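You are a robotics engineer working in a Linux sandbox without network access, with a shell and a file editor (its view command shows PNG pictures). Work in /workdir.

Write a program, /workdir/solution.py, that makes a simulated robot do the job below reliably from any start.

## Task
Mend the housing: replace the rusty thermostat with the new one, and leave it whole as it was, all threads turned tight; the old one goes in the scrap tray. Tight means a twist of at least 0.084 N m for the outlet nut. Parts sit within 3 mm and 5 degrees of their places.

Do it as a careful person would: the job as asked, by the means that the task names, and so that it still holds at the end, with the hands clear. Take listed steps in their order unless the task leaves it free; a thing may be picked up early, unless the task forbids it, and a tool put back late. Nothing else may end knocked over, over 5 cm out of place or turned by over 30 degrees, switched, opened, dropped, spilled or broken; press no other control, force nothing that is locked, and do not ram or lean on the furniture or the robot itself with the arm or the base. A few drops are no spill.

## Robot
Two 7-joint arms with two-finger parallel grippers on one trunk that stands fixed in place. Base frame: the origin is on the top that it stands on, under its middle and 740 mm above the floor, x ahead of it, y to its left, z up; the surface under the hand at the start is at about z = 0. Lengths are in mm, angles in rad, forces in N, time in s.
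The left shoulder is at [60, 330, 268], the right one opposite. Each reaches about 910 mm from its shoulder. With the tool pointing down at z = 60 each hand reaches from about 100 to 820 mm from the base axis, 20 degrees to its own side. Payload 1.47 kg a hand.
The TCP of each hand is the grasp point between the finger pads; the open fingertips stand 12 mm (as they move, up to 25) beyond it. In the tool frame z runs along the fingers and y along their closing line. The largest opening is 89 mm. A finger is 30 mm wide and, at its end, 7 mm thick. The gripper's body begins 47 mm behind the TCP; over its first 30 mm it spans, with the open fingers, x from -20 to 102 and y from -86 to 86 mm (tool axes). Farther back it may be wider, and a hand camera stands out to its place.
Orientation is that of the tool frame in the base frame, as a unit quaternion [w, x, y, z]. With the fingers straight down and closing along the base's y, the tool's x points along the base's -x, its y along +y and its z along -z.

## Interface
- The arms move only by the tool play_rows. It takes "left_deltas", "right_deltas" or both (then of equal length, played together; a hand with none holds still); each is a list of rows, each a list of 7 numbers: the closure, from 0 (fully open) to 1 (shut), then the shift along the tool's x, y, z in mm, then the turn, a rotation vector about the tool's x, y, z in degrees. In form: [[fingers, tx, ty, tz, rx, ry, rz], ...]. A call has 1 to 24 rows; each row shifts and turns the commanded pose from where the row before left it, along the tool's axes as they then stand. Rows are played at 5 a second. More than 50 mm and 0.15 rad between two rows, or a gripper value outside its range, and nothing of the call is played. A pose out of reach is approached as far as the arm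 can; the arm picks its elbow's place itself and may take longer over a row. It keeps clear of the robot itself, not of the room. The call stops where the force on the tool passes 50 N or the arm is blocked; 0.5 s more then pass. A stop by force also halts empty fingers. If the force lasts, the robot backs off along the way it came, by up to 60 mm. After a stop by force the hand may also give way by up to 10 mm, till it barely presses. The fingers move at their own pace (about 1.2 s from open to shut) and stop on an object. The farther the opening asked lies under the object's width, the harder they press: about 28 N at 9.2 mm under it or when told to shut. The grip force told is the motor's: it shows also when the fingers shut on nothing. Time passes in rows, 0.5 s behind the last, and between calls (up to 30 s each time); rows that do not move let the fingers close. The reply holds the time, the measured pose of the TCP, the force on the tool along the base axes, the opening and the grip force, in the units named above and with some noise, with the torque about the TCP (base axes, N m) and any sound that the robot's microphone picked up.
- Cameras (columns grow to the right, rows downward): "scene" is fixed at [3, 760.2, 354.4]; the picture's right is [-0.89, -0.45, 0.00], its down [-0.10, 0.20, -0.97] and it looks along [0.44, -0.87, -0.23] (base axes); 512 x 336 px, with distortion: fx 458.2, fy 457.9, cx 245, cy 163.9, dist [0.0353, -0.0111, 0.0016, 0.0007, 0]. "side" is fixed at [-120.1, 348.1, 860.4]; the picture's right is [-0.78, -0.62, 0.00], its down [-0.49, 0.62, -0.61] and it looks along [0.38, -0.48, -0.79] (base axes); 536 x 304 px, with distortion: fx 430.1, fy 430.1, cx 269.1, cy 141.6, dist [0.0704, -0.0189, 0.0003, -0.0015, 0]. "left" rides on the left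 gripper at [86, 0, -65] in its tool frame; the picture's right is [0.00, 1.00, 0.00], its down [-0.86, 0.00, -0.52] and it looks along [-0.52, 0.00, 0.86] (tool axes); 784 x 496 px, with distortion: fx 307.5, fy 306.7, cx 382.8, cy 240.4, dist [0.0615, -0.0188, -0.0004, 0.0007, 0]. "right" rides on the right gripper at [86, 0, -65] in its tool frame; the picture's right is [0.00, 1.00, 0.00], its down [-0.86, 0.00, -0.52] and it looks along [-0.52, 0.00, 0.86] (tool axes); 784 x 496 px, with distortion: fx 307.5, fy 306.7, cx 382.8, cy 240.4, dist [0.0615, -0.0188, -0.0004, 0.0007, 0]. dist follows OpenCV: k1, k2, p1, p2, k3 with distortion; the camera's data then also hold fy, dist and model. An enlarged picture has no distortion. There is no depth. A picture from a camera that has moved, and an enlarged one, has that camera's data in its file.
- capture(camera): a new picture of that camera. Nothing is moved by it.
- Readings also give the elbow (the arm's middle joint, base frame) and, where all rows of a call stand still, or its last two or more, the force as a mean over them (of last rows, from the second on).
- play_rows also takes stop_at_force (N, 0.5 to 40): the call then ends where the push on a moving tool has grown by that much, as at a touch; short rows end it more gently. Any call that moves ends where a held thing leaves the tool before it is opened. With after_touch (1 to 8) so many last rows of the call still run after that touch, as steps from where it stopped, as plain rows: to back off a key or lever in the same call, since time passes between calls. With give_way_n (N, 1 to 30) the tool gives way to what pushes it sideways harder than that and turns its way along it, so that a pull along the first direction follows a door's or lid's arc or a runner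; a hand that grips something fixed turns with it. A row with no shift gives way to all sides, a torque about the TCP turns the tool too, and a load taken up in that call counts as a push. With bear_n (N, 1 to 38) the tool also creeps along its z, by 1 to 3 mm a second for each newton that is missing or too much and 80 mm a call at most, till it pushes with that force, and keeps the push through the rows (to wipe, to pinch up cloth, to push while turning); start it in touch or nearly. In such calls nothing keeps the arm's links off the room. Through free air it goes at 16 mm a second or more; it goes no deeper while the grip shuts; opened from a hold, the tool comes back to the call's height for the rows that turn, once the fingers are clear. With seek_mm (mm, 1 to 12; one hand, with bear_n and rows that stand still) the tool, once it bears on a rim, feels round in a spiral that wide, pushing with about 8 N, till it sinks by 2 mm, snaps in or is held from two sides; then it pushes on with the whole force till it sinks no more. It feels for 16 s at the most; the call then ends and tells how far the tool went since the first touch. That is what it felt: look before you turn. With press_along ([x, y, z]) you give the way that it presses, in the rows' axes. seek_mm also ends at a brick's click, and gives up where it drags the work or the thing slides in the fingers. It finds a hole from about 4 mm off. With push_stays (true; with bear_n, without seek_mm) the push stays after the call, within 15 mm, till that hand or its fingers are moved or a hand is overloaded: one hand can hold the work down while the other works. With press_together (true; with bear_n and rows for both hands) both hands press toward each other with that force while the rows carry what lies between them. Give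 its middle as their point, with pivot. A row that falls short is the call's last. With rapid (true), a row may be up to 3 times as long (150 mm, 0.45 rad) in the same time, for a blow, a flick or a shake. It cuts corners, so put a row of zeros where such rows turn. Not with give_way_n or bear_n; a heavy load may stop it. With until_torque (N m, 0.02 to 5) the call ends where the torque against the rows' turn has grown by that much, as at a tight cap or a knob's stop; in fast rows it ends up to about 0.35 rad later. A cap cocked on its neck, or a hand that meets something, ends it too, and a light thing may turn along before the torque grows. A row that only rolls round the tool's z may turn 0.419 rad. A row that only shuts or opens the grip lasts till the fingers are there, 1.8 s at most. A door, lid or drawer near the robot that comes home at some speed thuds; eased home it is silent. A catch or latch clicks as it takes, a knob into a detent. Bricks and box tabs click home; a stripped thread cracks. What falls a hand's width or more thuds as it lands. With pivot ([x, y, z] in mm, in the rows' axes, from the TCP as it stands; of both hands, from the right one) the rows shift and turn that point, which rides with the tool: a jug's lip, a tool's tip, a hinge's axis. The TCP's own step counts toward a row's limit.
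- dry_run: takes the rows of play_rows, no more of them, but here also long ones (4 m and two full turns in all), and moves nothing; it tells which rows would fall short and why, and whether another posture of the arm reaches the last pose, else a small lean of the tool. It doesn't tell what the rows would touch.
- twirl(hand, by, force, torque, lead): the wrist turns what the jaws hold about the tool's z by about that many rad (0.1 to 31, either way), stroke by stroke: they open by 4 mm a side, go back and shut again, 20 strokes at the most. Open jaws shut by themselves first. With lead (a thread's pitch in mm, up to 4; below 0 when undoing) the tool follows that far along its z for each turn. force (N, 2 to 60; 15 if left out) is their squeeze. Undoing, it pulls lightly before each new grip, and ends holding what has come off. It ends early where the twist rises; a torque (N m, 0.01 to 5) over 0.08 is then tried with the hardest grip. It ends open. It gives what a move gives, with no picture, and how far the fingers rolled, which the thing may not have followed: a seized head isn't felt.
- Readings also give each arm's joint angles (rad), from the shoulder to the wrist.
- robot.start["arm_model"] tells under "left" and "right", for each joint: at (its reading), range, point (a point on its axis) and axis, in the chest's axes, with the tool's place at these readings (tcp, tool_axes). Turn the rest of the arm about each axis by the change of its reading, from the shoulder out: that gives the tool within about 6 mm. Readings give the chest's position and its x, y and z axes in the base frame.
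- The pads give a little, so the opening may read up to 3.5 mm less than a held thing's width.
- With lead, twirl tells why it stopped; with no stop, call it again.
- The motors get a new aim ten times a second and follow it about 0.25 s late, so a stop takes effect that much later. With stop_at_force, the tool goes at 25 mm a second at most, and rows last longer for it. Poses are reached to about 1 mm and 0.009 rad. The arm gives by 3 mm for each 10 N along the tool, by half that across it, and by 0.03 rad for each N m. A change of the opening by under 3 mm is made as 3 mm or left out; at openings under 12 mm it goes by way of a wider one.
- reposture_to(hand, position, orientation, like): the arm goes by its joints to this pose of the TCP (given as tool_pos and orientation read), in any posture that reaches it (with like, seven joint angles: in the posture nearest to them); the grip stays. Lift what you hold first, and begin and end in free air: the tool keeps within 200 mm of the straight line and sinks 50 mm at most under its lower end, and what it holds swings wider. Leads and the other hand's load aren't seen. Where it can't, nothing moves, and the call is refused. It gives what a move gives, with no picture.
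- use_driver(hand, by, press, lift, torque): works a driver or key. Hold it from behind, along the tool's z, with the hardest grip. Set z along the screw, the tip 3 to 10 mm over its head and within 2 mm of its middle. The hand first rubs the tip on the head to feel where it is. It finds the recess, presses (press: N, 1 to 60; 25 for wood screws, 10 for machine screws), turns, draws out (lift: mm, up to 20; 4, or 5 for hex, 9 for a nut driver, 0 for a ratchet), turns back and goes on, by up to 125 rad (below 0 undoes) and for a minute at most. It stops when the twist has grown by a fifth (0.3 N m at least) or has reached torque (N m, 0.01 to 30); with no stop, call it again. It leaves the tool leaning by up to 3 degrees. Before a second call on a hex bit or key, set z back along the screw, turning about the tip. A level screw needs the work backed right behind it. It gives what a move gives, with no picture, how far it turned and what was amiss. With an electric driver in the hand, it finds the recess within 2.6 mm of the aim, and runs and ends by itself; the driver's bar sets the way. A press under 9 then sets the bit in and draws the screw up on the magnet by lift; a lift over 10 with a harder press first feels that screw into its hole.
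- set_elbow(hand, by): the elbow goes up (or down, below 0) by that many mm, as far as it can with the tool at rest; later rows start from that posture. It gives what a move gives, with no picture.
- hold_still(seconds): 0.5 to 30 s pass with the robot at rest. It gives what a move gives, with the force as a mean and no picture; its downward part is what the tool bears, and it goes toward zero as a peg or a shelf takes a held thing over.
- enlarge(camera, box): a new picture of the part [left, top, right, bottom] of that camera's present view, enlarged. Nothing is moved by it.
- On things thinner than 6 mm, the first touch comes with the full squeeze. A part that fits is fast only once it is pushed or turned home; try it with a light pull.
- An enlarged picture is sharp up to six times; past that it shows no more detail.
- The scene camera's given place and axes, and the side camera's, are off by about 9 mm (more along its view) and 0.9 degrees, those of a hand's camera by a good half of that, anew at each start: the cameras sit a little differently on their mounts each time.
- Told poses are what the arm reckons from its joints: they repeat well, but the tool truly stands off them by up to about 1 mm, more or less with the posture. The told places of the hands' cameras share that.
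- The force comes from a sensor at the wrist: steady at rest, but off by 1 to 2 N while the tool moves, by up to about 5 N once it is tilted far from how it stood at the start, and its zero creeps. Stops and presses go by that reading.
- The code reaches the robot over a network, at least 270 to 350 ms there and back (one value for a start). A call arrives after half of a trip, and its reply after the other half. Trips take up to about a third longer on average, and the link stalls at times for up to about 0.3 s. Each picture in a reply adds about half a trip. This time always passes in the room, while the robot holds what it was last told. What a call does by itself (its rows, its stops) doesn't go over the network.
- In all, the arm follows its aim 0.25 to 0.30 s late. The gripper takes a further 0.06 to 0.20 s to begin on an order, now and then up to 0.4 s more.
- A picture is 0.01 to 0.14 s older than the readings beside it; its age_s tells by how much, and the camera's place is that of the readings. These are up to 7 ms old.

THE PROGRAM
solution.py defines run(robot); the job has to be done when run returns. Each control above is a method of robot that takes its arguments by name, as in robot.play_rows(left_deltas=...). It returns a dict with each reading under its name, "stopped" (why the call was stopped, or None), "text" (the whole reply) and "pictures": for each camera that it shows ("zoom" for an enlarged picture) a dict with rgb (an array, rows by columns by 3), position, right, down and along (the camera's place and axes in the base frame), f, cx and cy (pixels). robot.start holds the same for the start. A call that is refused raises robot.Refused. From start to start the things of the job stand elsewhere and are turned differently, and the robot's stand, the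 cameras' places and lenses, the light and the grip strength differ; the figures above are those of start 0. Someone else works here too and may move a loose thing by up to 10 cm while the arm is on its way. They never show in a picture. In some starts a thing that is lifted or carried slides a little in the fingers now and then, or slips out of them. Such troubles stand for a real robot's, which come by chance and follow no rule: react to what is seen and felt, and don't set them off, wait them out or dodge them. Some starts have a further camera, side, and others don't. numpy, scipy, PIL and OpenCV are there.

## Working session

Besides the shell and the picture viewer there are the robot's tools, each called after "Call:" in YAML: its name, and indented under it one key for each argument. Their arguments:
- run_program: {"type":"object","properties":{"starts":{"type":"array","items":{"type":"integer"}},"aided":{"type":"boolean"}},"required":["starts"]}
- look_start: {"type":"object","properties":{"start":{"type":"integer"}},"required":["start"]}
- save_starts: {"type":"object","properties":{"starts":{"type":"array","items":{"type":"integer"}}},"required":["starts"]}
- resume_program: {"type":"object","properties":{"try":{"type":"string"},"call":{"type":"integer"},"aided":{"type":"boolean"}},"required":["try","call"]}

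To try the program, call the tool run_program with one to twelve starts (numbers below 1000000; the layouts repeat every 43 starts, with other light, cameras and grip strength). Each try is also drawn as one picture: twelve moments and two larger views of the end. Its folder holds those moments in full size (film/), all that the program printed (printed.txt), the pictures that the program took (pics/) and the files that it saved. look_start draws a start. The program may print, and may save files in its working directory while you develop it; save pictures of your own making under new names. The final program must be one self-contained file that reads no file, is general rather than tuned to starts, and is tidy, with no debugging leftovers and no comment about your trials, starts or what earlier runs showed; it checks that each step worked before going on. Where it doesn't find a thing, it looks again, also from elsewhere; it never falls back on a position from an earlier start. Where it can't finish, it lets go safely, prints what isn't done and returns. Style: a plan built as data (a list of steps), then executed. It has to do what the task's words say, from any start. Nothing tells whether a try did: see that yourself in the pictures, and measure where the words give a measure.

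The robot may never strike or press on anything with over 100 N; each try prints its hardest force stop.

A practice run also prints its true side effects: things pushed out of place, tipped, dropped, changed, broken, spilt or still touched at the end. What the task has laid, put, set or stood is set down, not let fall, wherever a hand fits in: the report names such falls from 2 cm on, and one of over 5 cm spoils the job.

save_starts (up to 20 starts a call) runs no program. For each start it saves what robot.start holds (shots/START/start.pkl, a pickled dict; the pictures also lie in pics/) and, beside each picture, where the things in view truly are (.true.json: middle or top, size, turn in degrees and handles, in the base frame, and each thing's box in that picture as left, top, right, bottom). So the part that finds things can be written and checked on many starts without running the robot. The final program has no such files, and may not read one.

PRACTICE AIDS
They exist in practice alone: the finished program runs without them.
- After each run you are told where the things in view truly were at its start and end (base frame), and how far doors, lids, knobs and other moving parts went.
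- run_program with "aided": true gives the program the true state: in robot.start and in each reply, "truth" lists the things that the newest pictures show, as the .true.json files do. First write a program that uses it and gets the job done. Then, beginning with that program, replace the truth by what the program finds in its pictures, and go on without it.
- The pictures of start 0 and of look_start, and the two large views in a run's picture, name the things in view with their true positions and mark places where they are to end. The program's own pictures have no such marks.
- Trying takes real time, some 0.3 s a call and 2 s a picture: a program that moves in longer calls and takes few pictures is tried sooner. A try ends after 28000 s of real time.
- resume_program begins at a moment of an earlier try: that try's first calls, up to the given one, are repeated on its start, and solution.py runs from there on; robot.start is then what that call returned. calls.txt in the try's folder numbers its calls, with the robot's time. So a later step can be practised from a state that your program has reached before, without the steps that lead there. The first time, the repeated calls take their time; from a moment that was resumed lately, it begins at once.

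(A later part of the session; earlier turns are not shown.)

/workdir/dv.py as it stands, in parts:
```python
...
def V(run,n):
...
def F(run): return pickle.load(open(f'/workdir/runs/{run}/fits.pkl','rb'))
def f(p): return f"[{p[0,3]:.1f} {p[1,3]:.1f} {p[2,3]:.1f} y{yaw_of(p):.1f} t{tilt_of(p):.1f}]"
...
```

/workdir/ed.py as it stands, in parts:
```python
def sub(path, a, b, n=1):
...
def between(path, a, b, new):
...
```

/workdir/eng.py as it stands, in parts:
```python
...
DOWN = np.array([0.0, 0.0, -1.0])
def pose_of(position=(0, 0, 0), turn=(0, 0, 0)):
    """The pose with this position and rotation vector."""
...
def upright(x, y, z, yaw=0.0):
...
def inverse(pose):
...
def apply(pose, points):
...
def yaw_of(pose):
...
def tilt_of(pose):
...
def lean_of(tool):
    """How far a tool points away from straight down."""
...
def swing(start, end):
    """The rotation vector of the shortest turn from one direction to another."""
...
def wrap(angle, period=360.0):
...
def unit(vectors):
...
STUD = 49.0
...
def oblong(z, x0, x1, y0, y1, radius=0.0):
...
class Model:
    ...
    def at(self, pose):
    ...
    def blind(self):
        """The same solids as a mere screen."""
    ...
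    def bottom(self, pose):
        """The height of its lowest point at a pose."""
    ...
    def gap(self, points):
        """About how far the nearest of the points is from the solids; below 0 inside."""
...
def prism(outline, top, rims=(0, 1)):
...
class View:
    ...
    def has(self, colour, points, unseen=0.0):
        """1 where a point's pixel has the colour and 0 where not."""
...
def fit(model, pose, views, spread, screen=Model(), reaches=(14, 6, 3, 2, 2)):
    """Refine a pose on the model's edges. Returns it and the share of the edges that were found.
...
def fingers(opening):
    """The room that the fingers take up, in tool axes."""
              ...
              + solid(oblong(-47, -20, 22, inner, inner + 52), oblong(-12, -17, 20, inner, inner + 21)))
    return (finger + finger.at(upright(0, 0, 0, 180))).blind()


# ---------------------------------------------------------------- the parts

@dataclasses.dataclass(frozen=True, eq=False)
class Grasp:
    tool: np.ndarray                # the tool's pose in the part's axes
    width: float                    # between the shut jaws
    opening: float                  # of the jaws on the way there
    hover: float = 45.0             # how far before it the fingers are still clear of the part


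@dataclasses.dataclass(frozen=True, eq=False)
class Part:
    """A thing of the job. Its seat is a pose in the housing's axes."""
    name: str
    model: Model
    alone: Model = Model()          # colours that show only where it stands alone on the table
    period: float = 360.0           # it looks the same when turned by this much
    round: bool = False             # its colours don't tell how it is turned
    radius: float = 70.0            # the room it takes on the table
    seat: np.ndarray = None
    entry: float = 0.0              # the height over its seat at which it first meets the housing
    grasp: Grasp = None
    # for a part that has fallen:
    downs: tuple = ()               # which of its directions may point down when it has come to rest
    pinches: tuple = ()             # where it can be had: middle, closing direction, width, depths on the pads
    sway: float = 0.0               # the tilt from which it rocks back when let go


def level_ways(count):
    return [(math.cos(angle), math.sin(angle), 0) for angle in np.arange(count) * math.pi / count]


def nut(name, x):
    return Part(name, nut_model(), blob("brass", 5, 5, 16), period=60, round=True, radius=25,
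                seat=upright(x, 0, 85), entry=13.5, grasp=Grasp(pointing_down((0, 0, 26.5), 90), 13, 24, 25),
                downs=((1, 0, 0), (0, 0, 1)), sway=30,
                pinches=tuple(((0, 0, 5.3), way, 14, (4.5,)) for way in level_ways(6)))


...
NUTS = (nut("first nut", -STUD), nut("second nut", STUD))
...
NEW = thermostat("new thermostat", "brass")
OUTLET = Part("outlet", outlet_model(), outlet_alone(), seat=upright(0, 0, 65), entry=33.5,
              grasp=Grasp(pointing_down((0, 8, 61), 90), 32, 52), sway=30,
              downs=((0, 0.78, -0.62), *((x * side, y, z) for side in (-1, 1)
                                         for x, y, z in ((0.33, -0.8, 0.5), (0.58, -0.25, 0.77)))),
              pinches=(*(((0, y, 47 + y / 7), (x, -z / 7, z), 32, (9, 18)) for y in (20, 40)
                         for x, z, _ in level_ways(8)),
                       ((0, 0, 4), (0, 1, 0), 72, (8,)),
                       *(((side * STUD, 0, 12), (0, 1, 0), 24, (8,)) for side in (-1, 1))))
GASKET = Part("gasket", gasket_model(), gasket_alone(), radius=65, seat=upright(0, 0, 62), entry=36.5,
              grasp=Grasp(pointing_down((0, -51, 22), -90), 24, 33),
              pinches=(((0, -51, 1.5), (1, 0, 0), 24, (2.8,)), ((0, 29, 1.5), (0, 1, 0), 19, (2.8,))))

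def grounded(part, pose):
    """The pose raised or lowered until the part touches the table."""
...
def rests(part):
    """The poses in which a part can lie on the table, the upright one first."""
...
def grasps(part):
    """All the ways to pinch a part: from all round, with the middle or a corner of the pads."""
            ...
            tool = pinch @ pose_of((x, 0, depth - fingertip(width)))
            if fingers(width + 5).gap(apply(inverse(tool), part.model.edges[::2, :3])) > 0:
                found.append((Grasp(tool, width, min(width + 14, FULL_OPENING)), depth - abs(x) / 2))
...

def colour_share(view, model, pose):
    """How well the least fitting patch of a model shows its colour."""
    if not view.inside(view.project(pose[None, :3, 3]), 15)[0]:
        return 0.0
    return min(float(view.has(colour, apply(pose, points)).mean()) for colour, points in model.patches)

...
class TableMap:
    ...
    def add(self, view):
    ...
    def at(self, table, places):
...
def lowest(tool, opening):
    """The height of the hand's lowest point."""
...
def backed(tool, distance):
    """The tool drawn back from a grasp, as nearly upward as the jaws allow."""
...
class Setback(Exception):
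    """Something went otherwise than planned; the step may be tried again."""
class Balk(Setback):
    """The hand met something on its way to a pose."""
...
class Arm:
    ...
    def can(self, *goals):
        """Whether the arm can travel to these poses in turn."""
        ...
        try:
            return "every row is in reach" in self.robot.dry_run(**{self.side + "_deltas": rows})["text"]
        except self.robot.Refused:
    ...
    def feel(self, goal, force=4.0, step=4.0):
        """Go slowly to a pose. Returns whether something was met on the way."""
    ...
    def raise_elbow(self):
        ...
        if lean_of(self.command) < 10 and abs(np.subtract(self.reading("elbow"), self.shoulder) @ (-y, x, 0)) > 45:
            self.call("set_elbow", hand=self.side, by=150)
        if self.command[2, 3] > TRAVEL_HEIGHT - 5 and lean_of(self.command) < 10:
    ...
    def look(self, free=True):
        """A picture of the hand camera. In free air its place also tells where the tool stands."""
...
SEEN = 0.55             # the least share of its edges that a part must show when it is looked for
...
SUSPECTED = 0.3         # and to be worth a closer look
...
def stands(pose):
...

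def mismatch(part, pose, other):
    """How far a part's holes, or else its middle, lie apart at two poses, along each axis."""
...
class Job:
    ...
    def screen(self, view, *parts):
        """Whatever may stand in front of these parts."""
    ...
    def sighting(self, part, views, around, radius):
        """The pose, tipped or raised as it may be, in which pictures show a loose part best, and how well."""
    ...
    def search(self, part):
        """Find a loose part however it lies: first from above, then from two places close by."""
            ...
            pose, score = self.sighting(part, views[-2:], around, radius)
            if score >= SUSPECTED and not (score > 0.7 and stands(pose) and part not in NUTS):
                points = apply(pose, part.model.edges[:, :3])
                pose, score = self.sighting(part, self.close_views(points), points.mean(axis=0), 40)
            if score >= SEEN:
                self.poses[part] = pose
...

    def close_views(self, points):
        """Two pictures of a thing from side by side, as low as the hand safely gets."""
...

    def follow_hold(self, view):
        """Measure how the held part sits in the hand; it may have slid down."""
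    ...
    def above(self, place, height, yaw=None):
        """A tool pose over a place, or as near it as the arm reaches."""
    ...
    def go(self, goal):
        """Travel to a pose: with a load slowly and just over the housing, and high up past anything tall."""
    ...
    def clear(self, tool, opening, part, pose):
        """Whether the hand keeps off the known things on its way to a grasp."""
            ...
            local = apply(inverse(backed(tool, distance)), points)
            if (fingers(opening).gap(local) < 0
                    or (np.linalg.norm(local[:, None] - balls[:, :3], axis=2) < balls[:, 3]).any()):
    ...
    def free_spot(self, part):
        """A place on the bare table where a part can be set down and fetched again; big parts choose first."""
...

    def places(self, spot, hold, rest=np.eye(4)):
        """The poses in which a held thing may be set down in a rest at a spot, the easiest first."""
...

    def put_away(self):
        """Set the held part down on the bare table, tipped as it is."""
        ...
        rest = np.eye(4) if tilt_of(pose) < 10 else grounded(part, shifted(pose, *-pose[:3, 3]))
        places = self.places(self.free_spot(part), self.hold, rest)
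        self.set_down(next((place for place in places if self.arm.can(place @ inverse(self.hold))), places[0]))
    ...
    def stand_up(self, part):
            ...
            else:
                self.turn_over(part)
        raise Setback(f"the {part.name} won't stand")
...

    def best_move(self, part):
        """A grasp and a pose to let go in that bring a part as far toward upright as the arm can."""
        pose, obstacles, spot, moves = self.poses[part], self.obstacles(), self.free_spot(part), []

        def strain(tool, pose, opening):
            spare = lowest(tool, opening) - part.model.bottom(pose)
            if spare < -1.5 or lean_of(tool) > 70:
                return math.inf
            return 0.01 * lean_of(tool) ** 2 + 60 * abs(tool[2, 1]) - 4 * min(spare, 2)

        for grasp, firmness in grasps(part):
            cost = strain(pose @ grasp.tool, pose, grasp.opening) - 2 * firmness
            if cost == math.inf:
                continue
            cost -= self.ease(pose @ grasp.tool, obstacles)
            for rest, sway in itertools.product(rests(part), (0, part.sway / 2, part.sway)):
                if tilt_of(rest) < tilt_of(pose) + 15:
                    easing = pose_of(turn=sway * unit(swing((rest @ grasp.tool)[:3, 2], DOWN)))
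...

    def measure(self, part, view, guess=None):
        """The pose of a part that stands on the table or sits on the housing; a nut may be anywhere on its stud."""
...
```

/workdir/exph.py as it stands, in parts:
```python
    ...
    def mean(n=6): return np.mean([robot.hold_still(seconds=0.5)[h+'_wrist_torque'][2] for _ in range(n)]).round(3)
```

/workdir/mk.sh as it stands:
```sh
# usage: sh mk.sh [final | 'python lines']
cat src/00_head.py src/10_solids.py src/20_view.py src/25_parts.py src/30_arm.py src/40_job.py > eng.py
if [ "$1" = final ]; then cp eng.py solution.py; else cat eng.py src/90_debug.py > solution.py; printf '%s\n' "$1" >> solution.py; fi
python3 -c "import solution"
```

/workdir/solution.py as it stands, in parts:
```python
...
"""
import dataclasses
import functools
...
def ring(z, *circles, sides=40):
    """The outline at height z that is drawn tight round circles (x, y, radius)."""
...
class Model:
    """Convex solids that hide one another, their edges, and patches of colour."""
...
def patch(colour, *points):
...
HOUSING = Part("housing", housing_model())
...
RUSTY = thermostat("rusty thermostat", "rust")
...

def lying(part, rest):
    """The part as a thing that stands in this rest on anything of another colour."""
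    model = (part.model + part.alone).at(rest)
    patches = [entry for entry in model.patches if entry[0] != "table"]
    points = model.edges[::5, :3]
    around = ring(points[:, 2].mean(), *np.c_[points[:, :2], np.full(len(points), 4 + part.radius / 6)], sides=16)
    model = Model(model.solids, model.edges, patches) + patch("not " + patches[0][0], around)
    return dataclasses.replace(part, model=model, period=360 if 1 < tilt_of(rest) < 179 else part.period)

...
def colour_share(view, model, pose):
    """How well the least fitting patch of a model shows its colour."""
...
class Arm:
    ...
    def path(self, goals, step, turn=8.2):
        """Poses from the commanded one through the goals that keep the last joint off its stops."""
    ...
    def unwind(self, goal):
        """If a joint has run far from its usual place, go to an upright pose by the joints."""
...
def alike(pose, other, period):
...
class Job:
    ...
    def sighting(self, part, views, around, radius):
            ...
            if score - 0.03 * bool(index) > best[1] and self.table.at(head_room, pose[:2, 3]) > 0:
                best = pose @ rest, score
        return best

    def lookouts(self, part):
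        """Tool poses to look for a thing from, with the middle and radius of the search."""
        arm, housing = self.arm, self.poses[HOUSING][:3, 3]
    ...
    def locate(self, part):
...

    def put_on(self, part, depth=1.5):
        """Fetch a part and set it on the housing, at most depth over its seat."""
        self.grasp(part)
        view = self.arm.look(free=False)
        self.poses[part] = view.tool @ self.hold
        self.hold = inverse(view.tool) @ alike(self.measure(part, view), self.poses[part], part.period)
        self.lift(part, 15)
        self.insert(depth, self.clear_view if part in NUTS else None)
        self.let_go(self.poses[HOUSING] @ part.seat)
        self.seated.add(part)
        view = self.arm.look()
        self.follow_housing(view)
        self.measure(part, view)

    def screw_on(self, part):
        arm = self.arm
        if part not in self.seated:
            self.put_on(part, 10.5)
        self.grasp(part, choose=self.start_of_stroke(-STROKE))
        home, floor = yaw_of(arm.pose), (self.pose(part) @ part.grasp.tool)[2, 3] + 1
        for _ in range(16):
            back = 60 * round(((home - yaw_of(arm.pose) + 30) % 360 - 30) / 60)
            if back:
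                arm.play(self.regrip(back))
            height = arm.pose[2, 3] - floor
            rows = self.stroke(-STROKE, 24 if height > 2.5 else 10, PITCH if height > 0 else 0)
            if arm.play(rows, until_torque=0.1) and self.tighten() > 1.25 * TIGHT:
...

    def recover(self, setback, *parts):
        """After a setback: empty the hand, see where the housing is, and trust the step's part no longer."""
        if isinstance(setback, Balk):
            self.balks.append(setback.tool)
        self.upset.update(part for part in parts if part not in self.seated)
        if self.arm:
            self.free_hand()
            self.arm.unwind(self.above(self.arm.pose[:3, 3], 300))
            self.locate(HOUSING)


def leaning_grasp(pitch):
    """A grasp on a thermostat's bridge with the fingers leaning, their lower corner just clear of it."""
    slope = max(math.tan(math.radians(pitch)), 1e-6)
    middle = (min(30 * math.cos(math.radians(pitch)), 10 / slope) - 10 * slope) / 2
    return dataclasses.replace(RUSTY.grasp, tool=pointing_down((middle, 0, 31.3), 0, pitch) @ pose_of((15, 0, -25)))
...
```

View /tmp/o.png

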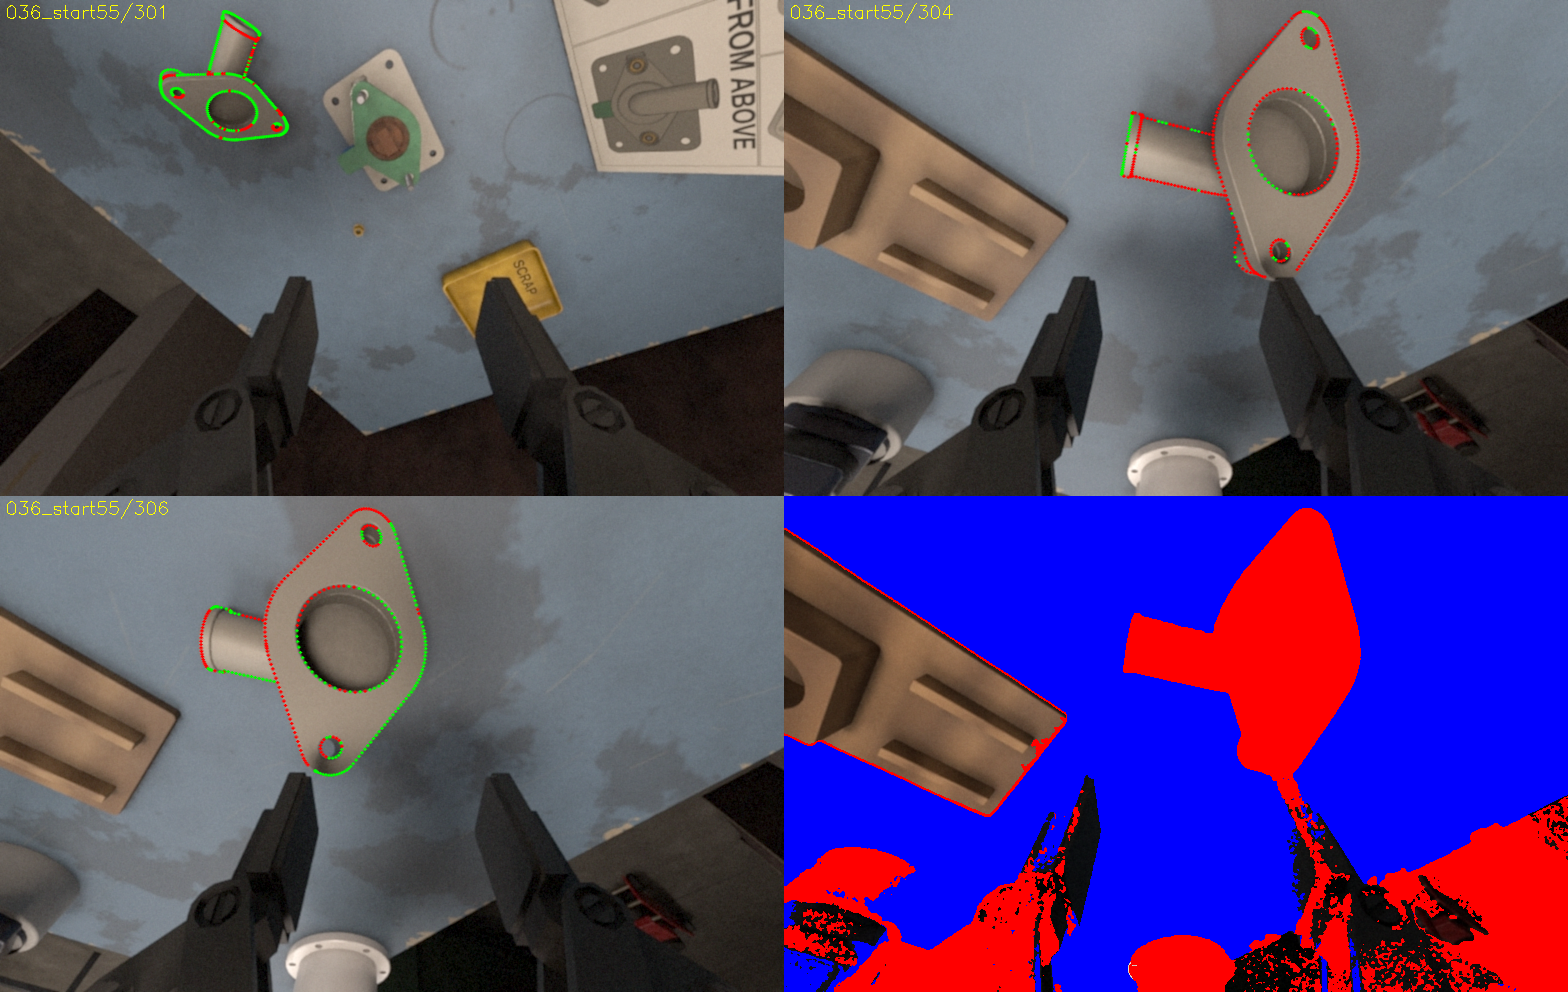

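```bash
cd /workdir; python3 - <<'E'
from dv import *
R=rests(OUTLET)
for ns,n0,k in (((304,306),301,3),((115,117),122,None)):
    fits=F('036_start55'); p=max([x for x in fits if x[0]==n0],key=lambda x:x[3])[2]
    if k: p=p@R[k]
    q,s=fit(OUTLET.model,p,[V('036_start55',n) for n in ns],(5,5,5,4,4,4),reaches=(14,6,3,2,2)); print(f(q),s,-q[2,:3],OUTLET.model.bottom(q))
E
cat > e3.py <<'E'
from ed import *
sub('V','''    return (finger + finger.at(upright(0, 0, 0, 180))).blind()
''','''    return (finger + finger.at(upright(0, 0, 0, 180))).blind()


@functools.lru_cache
def gripper(opening):
    """The fingers and the body behind them."""
    return fingers(opening) + prism(oblong(-80, -22, 104, -45, 45), -44).blind()
''')
sub('P','if fingers(width + 5).gap','if gripper(width + 5).gap')
sub('J','if (fingers(opening).gap(local) < 0','if (gripper(opening).gap(local) < 0')
sub('P','''                       *(((side * STUD, 0, 12), (0, 1, 0), 24, (8,)) for side in (-1, 1))))''','''                       *(((side * STUD, 0, 9.6), (0, 0, 1), 19.3, (9,)) for side in (-1, 1))))''')
between('J','            if score >= SUSPECTED and not (score','            if score >= SEEN:','''            if score >= SUSPECTED and not (score > 0.7 and stands(pose) and part not in NUTS):
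                pose, score = self.close_look(part, pose)
''')
between('J','    def close_views(self, points):','    def follow_hold','''    def close_look(self, part, pose):
        """Measure a sighted part in two pictures from side by side, as low as the hand safely gets."""
        arm, obstacles, points, views = self.arm, self.obstacles(), apply(pose, part.model.edges[:, :3]), []
        middle = points.mean(axis=0)
        pairs = [[self.above(apply(upright(*middle, yaw), (30, y, 0)), height, yaw) for y in (-35, 35)]
                 for yaw in range(0, 360, 20) for height in (points[:, 2].max() + 70, 175)]
        for tool in max(pairs, key=lambda pair: min(self.ease(tool, obstacles) - 0.2 * tool[2, 3] for tool in pair)):
            if not views:
                self.go(tool)
            elif arm.feel(tool, 12, step=10):
                raise Balk(tool, "the hand met something while it looked")
            views.append(arm.look())
        pose, score = fit(part.model, pose, views, (3, 3, 3, 3, 3, 3), self.screen(views[0], part))
        if score > 0.75 and part not in NUTS:
            return pose, score
        return max((pose, score - 0.05), self.sighting(part, views, middle, 40), key=lambda result: result[1])

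''')
between('J','    def best_move(self, part):','    def measure(','''    def best_move(self, part):
        """A grasp and a pose to let go in that bring a part as far toward upright as the arm can."""
        pose, obstacles, spot = self.poses[part], self.obstacles(), self.free_spot(part)
        ease, blocked = functools.cache(lambda grasp: self.ease(pose @ grasp.tool, obstacles)), set()
        for move in sorted(moves(part, pose), key=lambda move: move.cost - ease(move.grasp)):
            grasp, tool = move.grasp, pose @ move.grasp.tool
            if grasp in blocked or not (self.clear(tool, grasp.opening, part, pose)
                                        and self.arm.can(backed(tool, grasp.hover), tool)):
                blocked.add(grasp)
                continue
            tools = [grasp.tool] + ([] if stands(move.rest) else [next_grasp(part, move.rest).tool])
            for place in self.places(spot, move.release, *tools)[:3]:
                if self.clear(place @ grasp.tool, grasp.opening, part, place) and self.arm.can(tool, place @ grasp.tool):
                    return grasp, place
        raise Setback(f"the hand can't get at the {part.name}")

''')
between('J','    def places(self','    def put_away','''    def places(self, spot, rest, *tools):
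        """The poses of a part in a rest at a spot; first those that suit these tool poses in its axes."""
        obstacles, now = self.obstacles(), yaw_of(self.arm.pose)

        def merit(place):
            turn = wrap(yaw_of(place @ tools[0]) - now)
            return sum(self.ease(place @ tool, obstacles) for tool in tools) - 0.1 * abs(turn)

        start = now - yaw_of(rest @ tools[0])
        return sorted((upright(*spot, 0, start + turn) @ rest for turn in range(-180, 180, 15)), key=merit, reverse=True)

''')
sub('J','self.places(self.free_spot(part), self.hold, rest)','self.places(self.free_spot(part), rest, inverse(self.hold))')
sub('J','''def mismatch(part''','''@dataclasses.dataclass
class Move:
    """One way to pick a part up and let it go otherwise."""
    cost: float
    grasp: Grasp
    rest: np.ndarray                # how it lies afterwards
    release: np.ndarray             # and how when it is let go


def strain(part, pose, grasp):
    """How awkward a grasp is with the part on the table at a pose."""
    tool = pose @ grasp.tool
    if lean_of(tool) > 70:
        return math.inf
    spare = lowest(tool, grasp.opening) - part.model.bottom(pose)
    return math.inf if spare < -1.5 else 0.01 * lean_of(tool) ** 2 + 60 * abs(tool[2, 1]) - 4 * min(spare, 2)


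def moves(part, pose):
    """The moves that leave a part no farther from upright."""
    for grasp, firmness in grasps(part):
        pick = strain(part, pose, grasp) - 2 * firmness
        for rest, sway in itertools.product(rests(part), {0, part.sway / 2, part.sway}):
            if pick < math.inf and tilt_of(rest) < tilt_of(pose) + 15:
                easing = pose_of(turn=sway * unit(swing((rest @ grasp.tool)[:3, 2], DOWN)))
                release = grounded(part, easing @ rest)
                cost = pick + strain(part, release, grasp) + 0.6 * sway + (0 if stands(rest) else 150 + tilt_of(rest))
                if cost < math.inf:
                    yield Move(cost, grasp, rest, release)


def next_grasp(part, rest):
    return min(moves(part, rest), key=lambda move: move.cost).grasp


def mismatch(part''')
E
python3 e3.py; sh mk.sh ''; cat > t24.py <<'E'
from dv import *
import time
for part in (OUTLET,NEW,NUTS[0],GASKET):
    for r in rests(part)[:4] if part is OUTLET else rests(part):
        t=time.time(); M=sorted(moves(part,r),key=lambda m:m.cost); print(part.name,round(tilt_of(r)),len(M),round(time.time()-t,1),'s')
        seen=set()
        for m in M:
            k=(round(tilt_of(m.rest)),m.grasp.width)
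            if k in seen: continue
            seen.add(k); a=r@m.grasp.tool; b=m.release@m.grasp.tool
            print('    ->',k,'cost %.0f'%m.cost,'lean %.0f/%.0f'%(lean_of(a),lean_of(b)),'closing %.2f/%.2f'%(abs(a[2,1]),abs(b[2,1])),'release tilt %.0f'%tilt_of(m.release),'low %.0f/%.0f'%(lowest(a,m.grasp.opening),lowest(b,m.grasp.opening)),'n',sum(1 for x in M if (round(tilt_of(x.rest)),x.grasp.width)==k))
            if len(seen)>3: break
E
python3 t24.py
```

```text
[397.6 -96.6 51.5 y21.1 t141.0] 0.723962067135462 [-0.61 -0.14  0.78] -0.5248407755556528
[513.9 -177.3 51.1 y172.7 t141.3] 0.8677761409182483 [-0.61 -0.15  0.78] -0.844256705906858
outlet 0 2514 7.4 s
    -> (0, 32) cost -52 lean 0/0 closing 0.00/0.00 release tilt 0 low 33/33 n 2514
outlet 52 2487 0.4 s
    -> (0, 32) cost -39 lean 28/24 closing 0.00/0.00 release tilt 0 low 21/28 n 1086
    -> (0, 19.3) cost 135 lean 51/60 closing 0.62/0.87 release tilt 30 low 7/6 n 30
    -> (52, 32) cost 150 lean 4/4 closing 0.00/0.00 release tilt 52 low 25/25 n 1179
    -> (52, 19.3) cost 247 lean 38/8 closing 0.62/0.15 release tilt 82 low 12/50 n 192
outlet 120 5402 1.2 s
    -> (0, 32) cost 31 lean 53/42 closing 0.33/0.00 release tilt 30 low 10/55 n 804
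    -> (0, 19.3) cost 113 lean 33/60 closing 0.50/0.87 release tilt 30 low 24/6 n 29
    -> (120, 32) cost 227 lean 6/6 closing 0.07/0.07 release tilt 120 low 20/20 n 4408
    -> (120, 19.3) cost 293 lean 30/0 closing 0.50/0.00 release tilt 90 low 27/47 n 152
outlet 141 1051 0.3 s
    -> (0, 32) cost 118 lean 67/66 closing 0.23/0.35 release tilt 30 low 6/10 n 2
    -> (0, 19.3) cost 144 lean 51/60 closing 0.77/0.87 release tilt 30 low 47/24 n 50
    -> (120, 32) cost 264 lean 21/8 closing 0.16/0.07 release tilt 123 low 2/30 n 154
    -> (141, 32) cost 278 lean 16/1 closing 0.16/0.01 release tilt 128 low 4/29 n 98
new thermostat 0 2604 1.0 s
    -> (0, 54) cost -40 lean 0/0 closing 0.00/0.00 release tilt 0 low 16/16 n 2592
    -> (0, 12) cost 10 lean 36/30 closing 0.00/0.00 release tilt 6 low 30/32 n 12
new thermostat 64 1325 0.5 s
    -> (0, 54) cost -20 lean 28/30 closing 0.00/0.00 release tilt 6 low 10/11 n 346
    -> (0, 12) cost 4 lean 28/30 closing 0.00/0.00 release tilt 6 low 13/32 n 8
    -> (64, 54) cost 174 lean 4/4 closing 0.00/0.00 release tilt 64 low 15/15 n 933
    -> (64, 12) cost 199 lean 8/8 closing 0.00/0.00 release tilt 64 low 24/24 n 38
new thermostat 64 1523 0.5 s
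    -> (0, 54) cost -20 lean 28/30 closing 0.00/0.00 release tilt 6 low 10/11 n 346
    -> (0, 12) cost 53 lean 43/30 closing 0.63/0.00 release tilt 6 low 6/32 n 8
    -> (64, 54) cost 174 lean 4/4 closing 0.00/0.00 release tilt 64 low 15/15 n 1131
    -> (64, 12) cost 255 lean 42/8 closing 0.63/0.00 release tilt 64 low 12/24 n 38
new thermostat 64 1477 0.5 s
    -> (0, 54) cost -20 lean 28/30 closing 0.00/0.00 release tilt 6 low 10/11 n 346
    -> (64, 54) cost 174 lean 4/4 closing 0.00/0.00 release tilt 64 low 15/15 n 1131
new thermostat 64 1307 0.5 s
    -> (0, 54) cost -20 lean 28/30 closing 0.00/0.00 release tilt 6 low 10/11 n 346
    -> (0, 12) cost 53 lean 43/30 closing 0.63/0.00 release tilt 6 low 6/32 n 8
    -> (64, 54) cost 174 lean 4/4 closing 0.00/0.00 release tilt 64 low 15/15 n 933
    -> (64, 12) cost 304 lean 42/36 closing 0.63/0.56 release tilt 64 low 12/13 n 20
new thermostat 143 561 0.3 s
    -> (64, 54) cost 208 lean 23/50 closing 0.00/0.00 release tilt 70 low 3/8 n 87
    -> (143, 54) cost 253 lean 1/1 closing 0.00/0.00 release tilt 143 low 8/8 n 474
new thermostat 180 2529 1.5 s
    -> (143, 54) cost 261 lean 24/13 closing 0.00/0.00 release tilt 143 low 2/5 n 417
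    -> (180, 54) cost 290 lean 0/0 closing 0.00/0.00 release tilt 180 low 8/8 n 2112
first nut 0 366 0.2 s
    -> (0, 14) cost -15 lean 0/0 closing 0.00/0.00 release tilt 0 low 1/1 n 366
first nut 90 88 0.0 s
    -> (0, 14) cost 35 lean 54/6 closing 0.00/0.00 release tilt 30 low 2/2 n 6
    -> (90, 14) cost 216 lean 6/6 closing 0.00/0.00 release tilt 90 low 2/2 n 82
first nut 180 310 0.1 s
    -> (90, 14) cost 286 lean 0/60 closing 0.00/0.00 release tilt 120 low 0/2 n 2
    -> (180, 14) cost 317 lean 0/0 closing 0.00/0.00 release tilt 180 low 0/0 n 308
gasket 0 4 0.1 s
    -> (0, 24) cost 3 lean 0/0 closing 0.00/0.00 release tilt 0 low -1/-1 n 4
```

```bash
cd /workdir; cat > e3.py <<'E'
from ed import *
sub('P','(0.58, -0.25, 0.77)','(0.61, -0.15, 0.78)')
sub('P','((0, 29, 1.5), (0, 1, 0), 19, (2.8,))','((0, 26, 1.5), (0, 1, 0), 19, (2.8,))')
E
python3 e3.py; sh mk.sh "_RESUME=('/workdir/runs/033_start55/state6.pkl',6); _EXPERIMENT=_slipped(OUTLET,6,100,6)"; python3 t24.py | tail -3
cat > lm.sh <<'E'
# usage: sh lm.sh run start truth-regex [from-line]  -> moves only
K="$3" python3 - "$1" "$2" <<'P'
import sys,re,os
last=None
for l in open(f'runs/{sys.argv[1]}_start{sys.argv[2]}/log.txt'):
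    l=l.rstrip()
    if ' fit ' in l[:16] or 'set_elbow' in l or 'dry' in l[:12] and 'every row' in l: continue
    m=re.match(r' +#(\d+) look',l)
    if m:
        t=' '.join(x[1].replace('.0','').replace(',','') for x in re.findall(r'<([a-z ]+) (\[[^>]*)>',l) if re.search(os.environ['K'],x[0]))
        if t!=last: print(f'   #{m[1]} truth {t}'); last=t
        continue
    m=re.match(r' *([\d.]+) #(\d+) \w (\S+) +(\[[^]]*\]).* F (\[[^]]*\]).* w (\S+) q3,7 (\S+ \S+)(.*)',l)
    if m:
        who=[w for w in m[3].split('<') if w not in ('travel','go')]
        if not os.environ.get('ALL') and not m[8].strip() and who[0]!='grip' and not ('turn_over' in m[3] and who[0]=='feel'): continue
        print(f"{float(m[1]):.0f} #{m[2]} {'<'.join(who[:2])} {m[4]} w{m[6]} q{m[7]}{m[8][:22]}")
    else: print(l[:170])
P
E
```

```text
gasket 0 6 0.1 s
    -> (0, 24) cost 3 lean 0/0 closing 0.00/0.00 release tilt 0 low -1/-1 n 4
    -> (0, 19) cost 5 lean 0/0 closing 0.00/0.00 release tilt 0 low -1/-1 n 2
```

Call:
resume_program:
  try: "033_start55"
  call: 100
  aided: true

```text
start 55: the program ran to its end; ended at 570 s after 111 calls; force stops 0; side effects: none; picture: runs/037_start55/film.png
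truly, at the start (base frame, mm): new thermostat middle [340.0, 107.0, 21.0], turned 100.0 degrees; outlet gasket middle [500.0, 18.0, 64.0], turned 0.0 degrees; water outlet middle [500.0, 46.0, 102.0], turned 0.0 degrees; outlet nut middle [451.0, 30.0, 90.0], turned 0.0 degrees; outlet nut middle [549.0, 30.0, 90.0], turned 0.0 degrees; scrap tray top [820.0, 60.0, 4.0], turned 0.0 degrees; thermostat leaflet middle [480.0, 331.0, 133.0], turned 1.0 degrees; spares board middle [210.0, 40.0, 17.0], turned 0.0 degrees; thermostat housing middle [500.0, 26.0, 49.0], turned 0.0 degrees
truly, at the end (base frame, mm): new thermostat middle [340.0, 107.0, 21.0], turned 100.0 degrees; outlet gasket middle [501.0, 19.0, 64.0], turned 0.0 degrees; water outlet middle [378.0, -83.0, 37.0], turned 9.0 degrees; outlet nut middle [605.0, -79.0, 5.0], turned 165.0 degrees; outlet nut middle [420.0, 156.0, 5.0], turned -118.0 degrees; rusty thermostat middle [500.0, 30.0, 56.0], turned 0.0 degrees; scrap tray top [820.0, 60.0, 4.0], turned 0.0 degrees; thermostat housing middle [500.0, 26.0, 49.0], turned 0.0 degrees; spares board middle [210.0, 40.0, 17.0], turned 0.0 degrees; thermostat leaflet middle [480.0, 331.0, 133.0], turned 1.0 degrees
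setback the outlet has slipped out of the fingers
setback (take off the outlet): the outlet has slipped out of the fingers
setback (take off the outlet): the outlet has slipped out of the fingers
END 569.1 211 pics 27 cpu 60.197794928
```

```bash
cd /workdir; sh lm.sh 037 55 water | head -70
```

```text
setback the outlet has slipped out of the fingers
328 #101 grip<free_hand [496.1 -49.0 205.0 y137.7 t0.2] w11.9 q-24 72
   #103 truth [533 -200 26] 0 141
=== STEP 6 take off the outlet after call 103 t 329.6 cpu 1
       dry 9 right hand would fall short: row 4, 5, 6, 7 (row 4: the arm is stretched; short by 57.0 mm and 0.0 rad; another posture of the arm reaches the last po
       dry 10 right hand would fall short: row 5, 6, 7, 8 (row 5: the arm is stretched; short by 57.0 mm and 0.0 rad; another posture of the arm reaches the last po
       dry 9 right hand would fall short: row 4, 5, 6 (row 4: the arm is stretched; short by 45.0 mm and 0.0 rad; another posture of the arm reaches the last pose)
       dry 10 right hand would fall short: row 5, 6, 7 (row 5: the arm is stretched; short by 45.0 mm and 0.0 rad; another posture of the arm reaches the last pose)
383 #125 feel<turn_over [601.7 -198.6 111.3 y-107.9 t127.0] w33.3 q-12 -66
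388 #128 feel<close_on [568.2 -187.3 83.5 y-108.1 t127.4] w33.3 q-16 -73
389 #129 grip<close_on [568.2 -187.3 83.5 y-108.1 t127.4] w20.1 q-16 -73
392 #130 feel<lift [568.2 -187.3 108.6 y-108.1 t127.4] w20.1 q-16 -72
396 #131 move<set_down [408.6 -74.2 206.3 y-135.1 t145.0] w0.0 q-14 22 stopped in row 17 (ri
setback (take off the outlet): the outlet has slipped out of the fingers
397 #132 grip<free_hand [408.6 -74.2 206.3 y-135.1 t145.0] w11.9 q-14 22
   #134 truth [563 -206 26] 30 141
432 #147 feel<turn_over [562.9 -172.1 103.2 y-144.2 t9.0] w86.0 q-21 -14
437 #150 feel<close_on [566.7 -177.5 58.8 y-144.3 t8.9] w86.0 q-20 -15
439 #151 grip<close_on [566.7 -177.5 58.8 y-144.3 t8.9] w71.7 q-20 -15
441 #152 feel<lift [566.7 -177.5 83.8 y-144.3 t8.9] w71.7 q-21 -15
444 #153 move<set_down [484.8 -142.1 180.9 y171.7 t6.1] w7.5 q-21 35 stopped in row 11 (ri
setback (take off the outlet): the outlet has slipped out of the fingers
446 #154 grip<free_hand [484.8 -142.1 180.9 y171.7 t6.1] w20.1 q-21 35
   #156 truth [445 -106 26] -4 141
471 #167 feel<turn_over [513.1 -109.6 111.9 y-112.5 t127.2] w32.6 q-22 -71
476 #170 feel<close_on [480.3 -95.6 82.6 y-112.5 t126.4] w32.6 q-20 -73
478 #171 grip<close_on [480.3 -95.6 82.6 y-112.5 t126.4] w20.1 q-20 -73
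480 #172 feel<lift [480.4 -95.6 107.6 y-112.5 t126.4] w20.1 q-20 -71
489 #175 feel<set_down [578.3 -146.5 109.7 y174.9 t120.0] w20.1 q-48 30
   #176 truth [536 -200 107] 52 30
494 #178 feel<set_down [578.7 -147.2 79.5 y175.1 t121.2] w20.1 q-46 32
497 #179 feel<set_down [578.7 -147.2 64.6 y175.1 t121.2] w20.1 q-46 32 stopped in row 11 (ri
498 #180 grip<back_off [578.7 -147.2 64.6 y175.1 t121.2] w33.7 q-46 32
   #183 truth [513 -168 38] 58 55
532 #192 feel<turn_over [481.6 -142.5 76.8 y-48.0 t23.8] w45.6 q-42 -77
537 #195 feel<close_on [482.4 -142.2 32.9 y-48.1 t22.9] w45.6 q-39 -78
539 #196 grip<close_on [482.4 -142.2 32.9 y-48.1 t22.9] w33.3 q-39 -78
541 #197 feel<lift [482.4 -142.2 57.9 y-48.1 t22.9] w33.3 q-40 -78
548 #199 feel<set_down [370.8 -31.3 104.9 y-100.0 t4.4] w33.3 q-38 -46
   #200 truth [369 -70 92] -3 30
553 #202 feel<set_down [370.7 -32.8 75.3 y-99.9 t5.5] w33.3 q-36 -52
556 #203 feel<set_down [370.7 -32.8 59.9 y-99.9 t5.5] w33.3 q-34 -55 stopped in row 11 (ri
557 #204 grip<back_off [370.7 -32.8 59.9 y-99.9 t5.5] w45.9 q-34 -55
   #208 truth [378 -83 37] 9 0
done: take off the outlet
END 569.1 211 pics 27 cpu 60.197794928
```

```bash
cd /workdir; cat > t25.py <<'E'
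from dv import *
import solution as s, io, contextlib
class R:
    start=None; Refused=Exception
    def dry_run(**k): return {'text':'every row is in reach'}
j=s._restore(R,'runs/037_start55/state6.pkl'); part=s.OUTLET
p=[x for x in F('037_start55') if x[1]=='outlet' and 183<x[0]<192][-1][2]; print(f(p)); j.poses[part]=p
obst=j.obstacles(); spot=j.free_spot(part); print(spot)
M=sorted(s.moves(part,p),key=lambda m:m.cost-j.ease(p@m.grasp.tool,obst))
for m in M[:8]:
    t=p@m.grasp.tool
    print(round(m.cost),round(j.ease(t,obst)),f(t),'rel',round(tilt_of(m.release)),round(lean_of(m.release@m.grasp.tool)),j.clear(t,m.grasp.opening,part,p),j.arm.can(s.backed(t,45),t),
      [(round(j.ease(pl@m.grasp.tool,obst)),j.clear(pl@m.grasp.tool,m.grasp.opening,part,pl),j.arm.can(t,pl@m.grasp.tool)) for pl in j.places(spot,m.release,m.grasp.tool)[:3]])
E
python3 t25.py
```

```text
[547.2 -186.5 29.7 y35.3 t54.8]
[ 375. -100.]
-12 163 [482.6 -141.6 32.0 y-48.1 t156.3] rel 30 4 True True [(169, True, True), (169, True, True), (165, True, True)]
-23 150 [489.3 -149.2 36.4 y-48.1 t156.3] rel 30 4 True True [(169, True, True), (169, True, True), (164, True, True)]
-11 159 [482.6 -141.6 31.3 y131.9 t153.3] rel 30 2 True True [(180, True, True), (178, True, True), (176, True, True)]
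-7 163 [482.6 -141.6 32.0 y-48.1 t156.3] rel 15 19 True True [(173, True, True), (170, True, True), (172, True, True)]
-16 153 [488.2 -148.0 35.4 y131.9 t141.3] rel 15 10 True True [(172, True, True), (173, True, True), (174, True, True)]
-18 150 [489.3 -149.2 36.4 y-48.1 t156.3] rel 15 19 True True [(173, True, True), (172, True, True), (168, True, True)]
-23 144 [489.0 -149.0 36.2 y131.9 t153.3] rel 30 2 True True [(180, True, True), (178, True, True), (176, True, True)]
-13 153 [488.2 -148.0 35.4 y131.9 t141.3] rel 30 5 True True [(179, True, True), (179, True, True), (177, True, True)]
```

```bash
cd /workdir; cat > e3.py <<'E'
from ed import *
sub('J','+ 0.6 * sway +','+ 1.5 * sway +')
sub('J','''                best = pose @ rest, score
        return best
''','''                best = pose @ rest, score
            if best[1] > 0.85:
                break
        return best
''')
sub('P','''def lying(part, rest):
    """The part as a thing that stands in this rest on anything of another colour."""
    model = (part.model + part.alone).at(rest)
    patches = [entry for entry in model.patches if entry[0] != "table"]
    points = model.edges[::5, :3]
    around = ring(points[:, 2].mean(), *np.c_[points[:, :2], np.full(len(points), 4 + part.radius / 6)], sides=16)
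    model = Model(model.solids, model.edges, patches) + patch("not " + patches[0][0], around)
''','''def coloured(part):
    """The part's model with all its own colours."""
    return Model(part.model.solids, part.model.edges,
                 [entry for entry in (part.model + part.alone).patches if entry[0] != "table"])


def lying(part, rest):
    """The part as a thing that stands in this rest on anything of another colour."""
    model = coloured(part).at(rest)
    points = model.edges[::5, :3]
    around = ring(points[:, 2].mean(), *np.c_[points[:, :2], np.full(len(points), 4 + part.radius / 6)], sides=16)
    model += patch("not " + model.patches[0][0], around)
''')
between('J','    def put_on(self','    def screw_on','''    def put_on(self, part, depth=1.5):
        """Fetch a part and set it on the housing, at most depth over its seat."""
        if part in self.seated:
            return
        self.grasp(part)
        view = self.arm.look(free=False)
        self.poses[part] = view.tool @ self.hold
        self.hold = inverse(view.tool) @ alike(self.measure(part, view), self.poses[part], part.period)
        self.lift(part, 15)
        self.insert(depth, self.clear_view if part in NUTS else None)
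        self.let_go(self.poses[HOUSING] @ part.seat)
        self.check_seat(part, self.arm.look())

    def check_seat(self, part, view):
        """Count a part as seated if the picture shows it there."""
        self.seated.add(part)
        try:
            self.follow_housing(view)
            if colour_share(view, coloured(part), self.measure(part, view)) < SUSPECTED:
                raise Setback(f"the {part.name} is not on its seat")
        except Setback:
            self.seated.discard(part)
            raise
        self.upset.discard(part)

''')
between('J','    def recover(self','\n\ndef leaning_grasp','''    def recover(self, setback, *parts):
        """After a setback: empty the hand, see where the housing is, and whether the step's part is on it."""
        if isinstance(setback, Balk):
            self.balks.append(setback.tool)
        if self.arm is None:
            return
        self.free_hand()
        self.arm.unwind(self.above(self.arm.pose[:3, 3], 300))
        view = self.locate(HOUSING)
        for part in set(parts) - self.seated:
            self.upset.add(part)
            if part is not NEW or RUSTY not in self.seated:
                with contextlib.suppress(Setback):
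                    self.check_seat(part, view)
''')
sub('H','import dataclasses','import contextlib\nimport dataclasses')
E
python3 e3.py; sh mk.sh ''
cat > t26.py <<'E'
# colour share and support of seated / not seated parts in logged views
from dv import *
import glob,os,re,collections
import solution as s, io, contextlib
class R: start=None
res=collections.defaultdict(list)
for run in sorted(os.path.basename(r) for r in glob.glob('runs/033_start*')):
    log=open(f'runs/{run}/log.txt').read()
    if 'NOT DONE' in log or not os.path.exists(f'runs/{run}/state14.pkl'): continue
    steps={int(m[1]):int(m[2]) for m in re.finditer(r'=== STEP (\d+) .* after call (\d+)',log)}
    ns=sorted(int(os.path.basename(p)[1:-4]) for p in glob.glob(f'runs/{run}/v*.pkl'))
    L=log.split('\n')
    def test(tag,st,part,n,seat_before):
        j=s._restore(R,f'runs/{run}/state{st}.pkl'); v=V(run,n); j.seated.add(part); j.held=None
        with contextlib.redirect_stdout(io.StringIO()):
            try: j.follow_housing(v); p=j.measure(part,v) if 0 else None
            except s.Setback: res[tag,part.name].append('nohousing'); return
            try: p=j.measure(part,v); ok=1
            except s.Setback: p=j.pose(part); ok=0
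        res[tag,part.name].append((ok,round(s.colour_share(v,s.coloured(part),p),2)))
    for st,part in ((9,s.NEW),(10,s.GASKET),(11,s.OUTLET)):
        test('on',st+1,part,max(n for n in ns if n<=steps[st+1]),1)
    for st,part in ((12,s.NUTS[0]),(13,s.NUTS[1])):
        c=[int(re.search(r'#(\d+)',l)[1]) for l in L if 'let_go<put_on' in l and steps[st]<int(re.search(r'#(\d+)',l)[1])<steps[st+1]][-1]
        test('on',st+1,part,min(n for n in ns if n>c),1)
    # from the look-out over the housing
    for st,part in ((4,s.NUTS[0]),(5,s.NUTS[1]),(6,s.OUTLET),(7,s.GASKET)):
        test('far on',st,part,min(n for n in ns if n>steps[st]),1)
    test('far off',6,s.NUTS[0],min(n for n in ns if n>steps[6]),0)
    test('far off',7,s.OUTLET,min(n for n in ns if n>steps[7]),0)
    n=[n for n in ns if n>steps[8]][1]; test('far on',8,s.RUSTY,n,1); test('far off',8,s.GASKET,n,0)
    c=[int(re.search(r'#(\d+)',l)[1]) for l in L if '<insert' in l and steps[9]<int(re.search(r'#(\d+)',l)[1])][0]
    test('off',9,s.RUSTY,min(n for n in ns if n>c),0)
for k,v in res.items(): print(k,v)
E
time python3 t26.py
```

```text
('on', 'new thermostat') [(1, 1.0), (1, 1.0), (1, 1.0), (1, 1.0), (1, 1.0), (1, 1.0), (1, 1.0), (1, 1.0)]
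('on', 'gasket') [(1, 0.5), (1, 1.0), (1, 0.5), (1, 1.0), (1, 0.5), (1, 0.5), (1, 0.5), (1, 1.0)]
('on', 'outlet') [(1, 1.0), (1, 1.0), (1, 1.0), (1, 1.0), (1, 1.0), (1, 1.0), (1, 1.0), (1, 1.0)]
('on', 'first nut') [(1, 0.75), (1, 0.83), (1, 0.75), (1, 0.75), (1, 0.67), (1, 0.75), (1, 0.75), (1, 0.75)]
('on', 'second nut') [(1, 0.75), (1, 0.75), (1, 0.75), (1, 0.75), (1, 0.75), (1, 0.83), (1, 0.75), (1, 0.75)]
('far on', 'first nut') [(1, 0.75), (1, 0.75), (1, 0.67), (1, 0.83), (1, 0.67), (1, 0.75), (1, 0.67), (1, 0.75)]
('far on', 'second nut') [(1, 0.67), (1, 0.67), (1, 0.58), (1, 0.83), (1, 0.75), (1, 0.58), (1, 0.67), (1, 0.75)]
('far on', 'outlet') [(1, 1.0), (1, 1.0), (1, 1.0), (1, 1.0), (1, 1.0), (1, 1.0), (1, 1.0), (1, 1.0)]
('far on', 'gasket') [(1, 0.5), (1, 0.5), (1, 0.5), (1, 0.5), (1, 0.5), (1, 0.5), (1, 0.5), (1, 0.5)]
('far off', 'first nut') [(0, 0.0), (0, 0.0), (0, 0.0), (1, 0.0), (0, 0.0), (1, 0.0), (0, 0.0), (0, 0.0)]
('far off', 'outlet') [(0, 0.12), (0, 0.12), (0, 0.12), (0, 0.0), (0, 0.12), (0, 0.0), (0, 0.0), (0, 0.12)]
('far on', 'rusty thermostat') [(1, 1.0), (1, 1.0), (1, 1.0), (1, 1.0), (1, 1.0), (1, 1.0), (1, 1.0), (1, 1.0)]
('far off', 'gasket') [(1, 0.0), (1, 0.0), (1, 0.0), (1, 0.0), (1, 0.0), (1, 0.0), (1, 0.0), (1, 0.0)]
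('off', 'rusty thermostat') [(1, 0.0), (1, 0.0), (0, 0.0), (1, 0.08), (1, 0.0), (1, 0.17), (1, 0.08), (1, 0.0)]
real	0m41.774s
user	1m2.801s
sys	0m1.566s
```

```bash
cd /workdir; cat > e3.py <<'E'
from ed import *
sub('P','''def colour_share(view, model, pose):
    """How well the least fitting patch of a model shows its colour."""''','''def colour_share(view, model, pose, of=min):
    """How well the patches of a model show their colours; by default, the least fitting one."""''')
sub('P','''return min(float(view.has(colour, apply(pose, points)).mean()) for colour, points in model.patches)''','''return of([float(view.has(colour, apply(pose, points)).mean()) for colour, points in model.patches])''')
sub('J','self.measure(part, view)) < SUSPECTED','self.measure(part, view), np.mean) < SUSPECTED')
E
python3 e3.py; sh mk.sh ''
```

```text
(no output)
```

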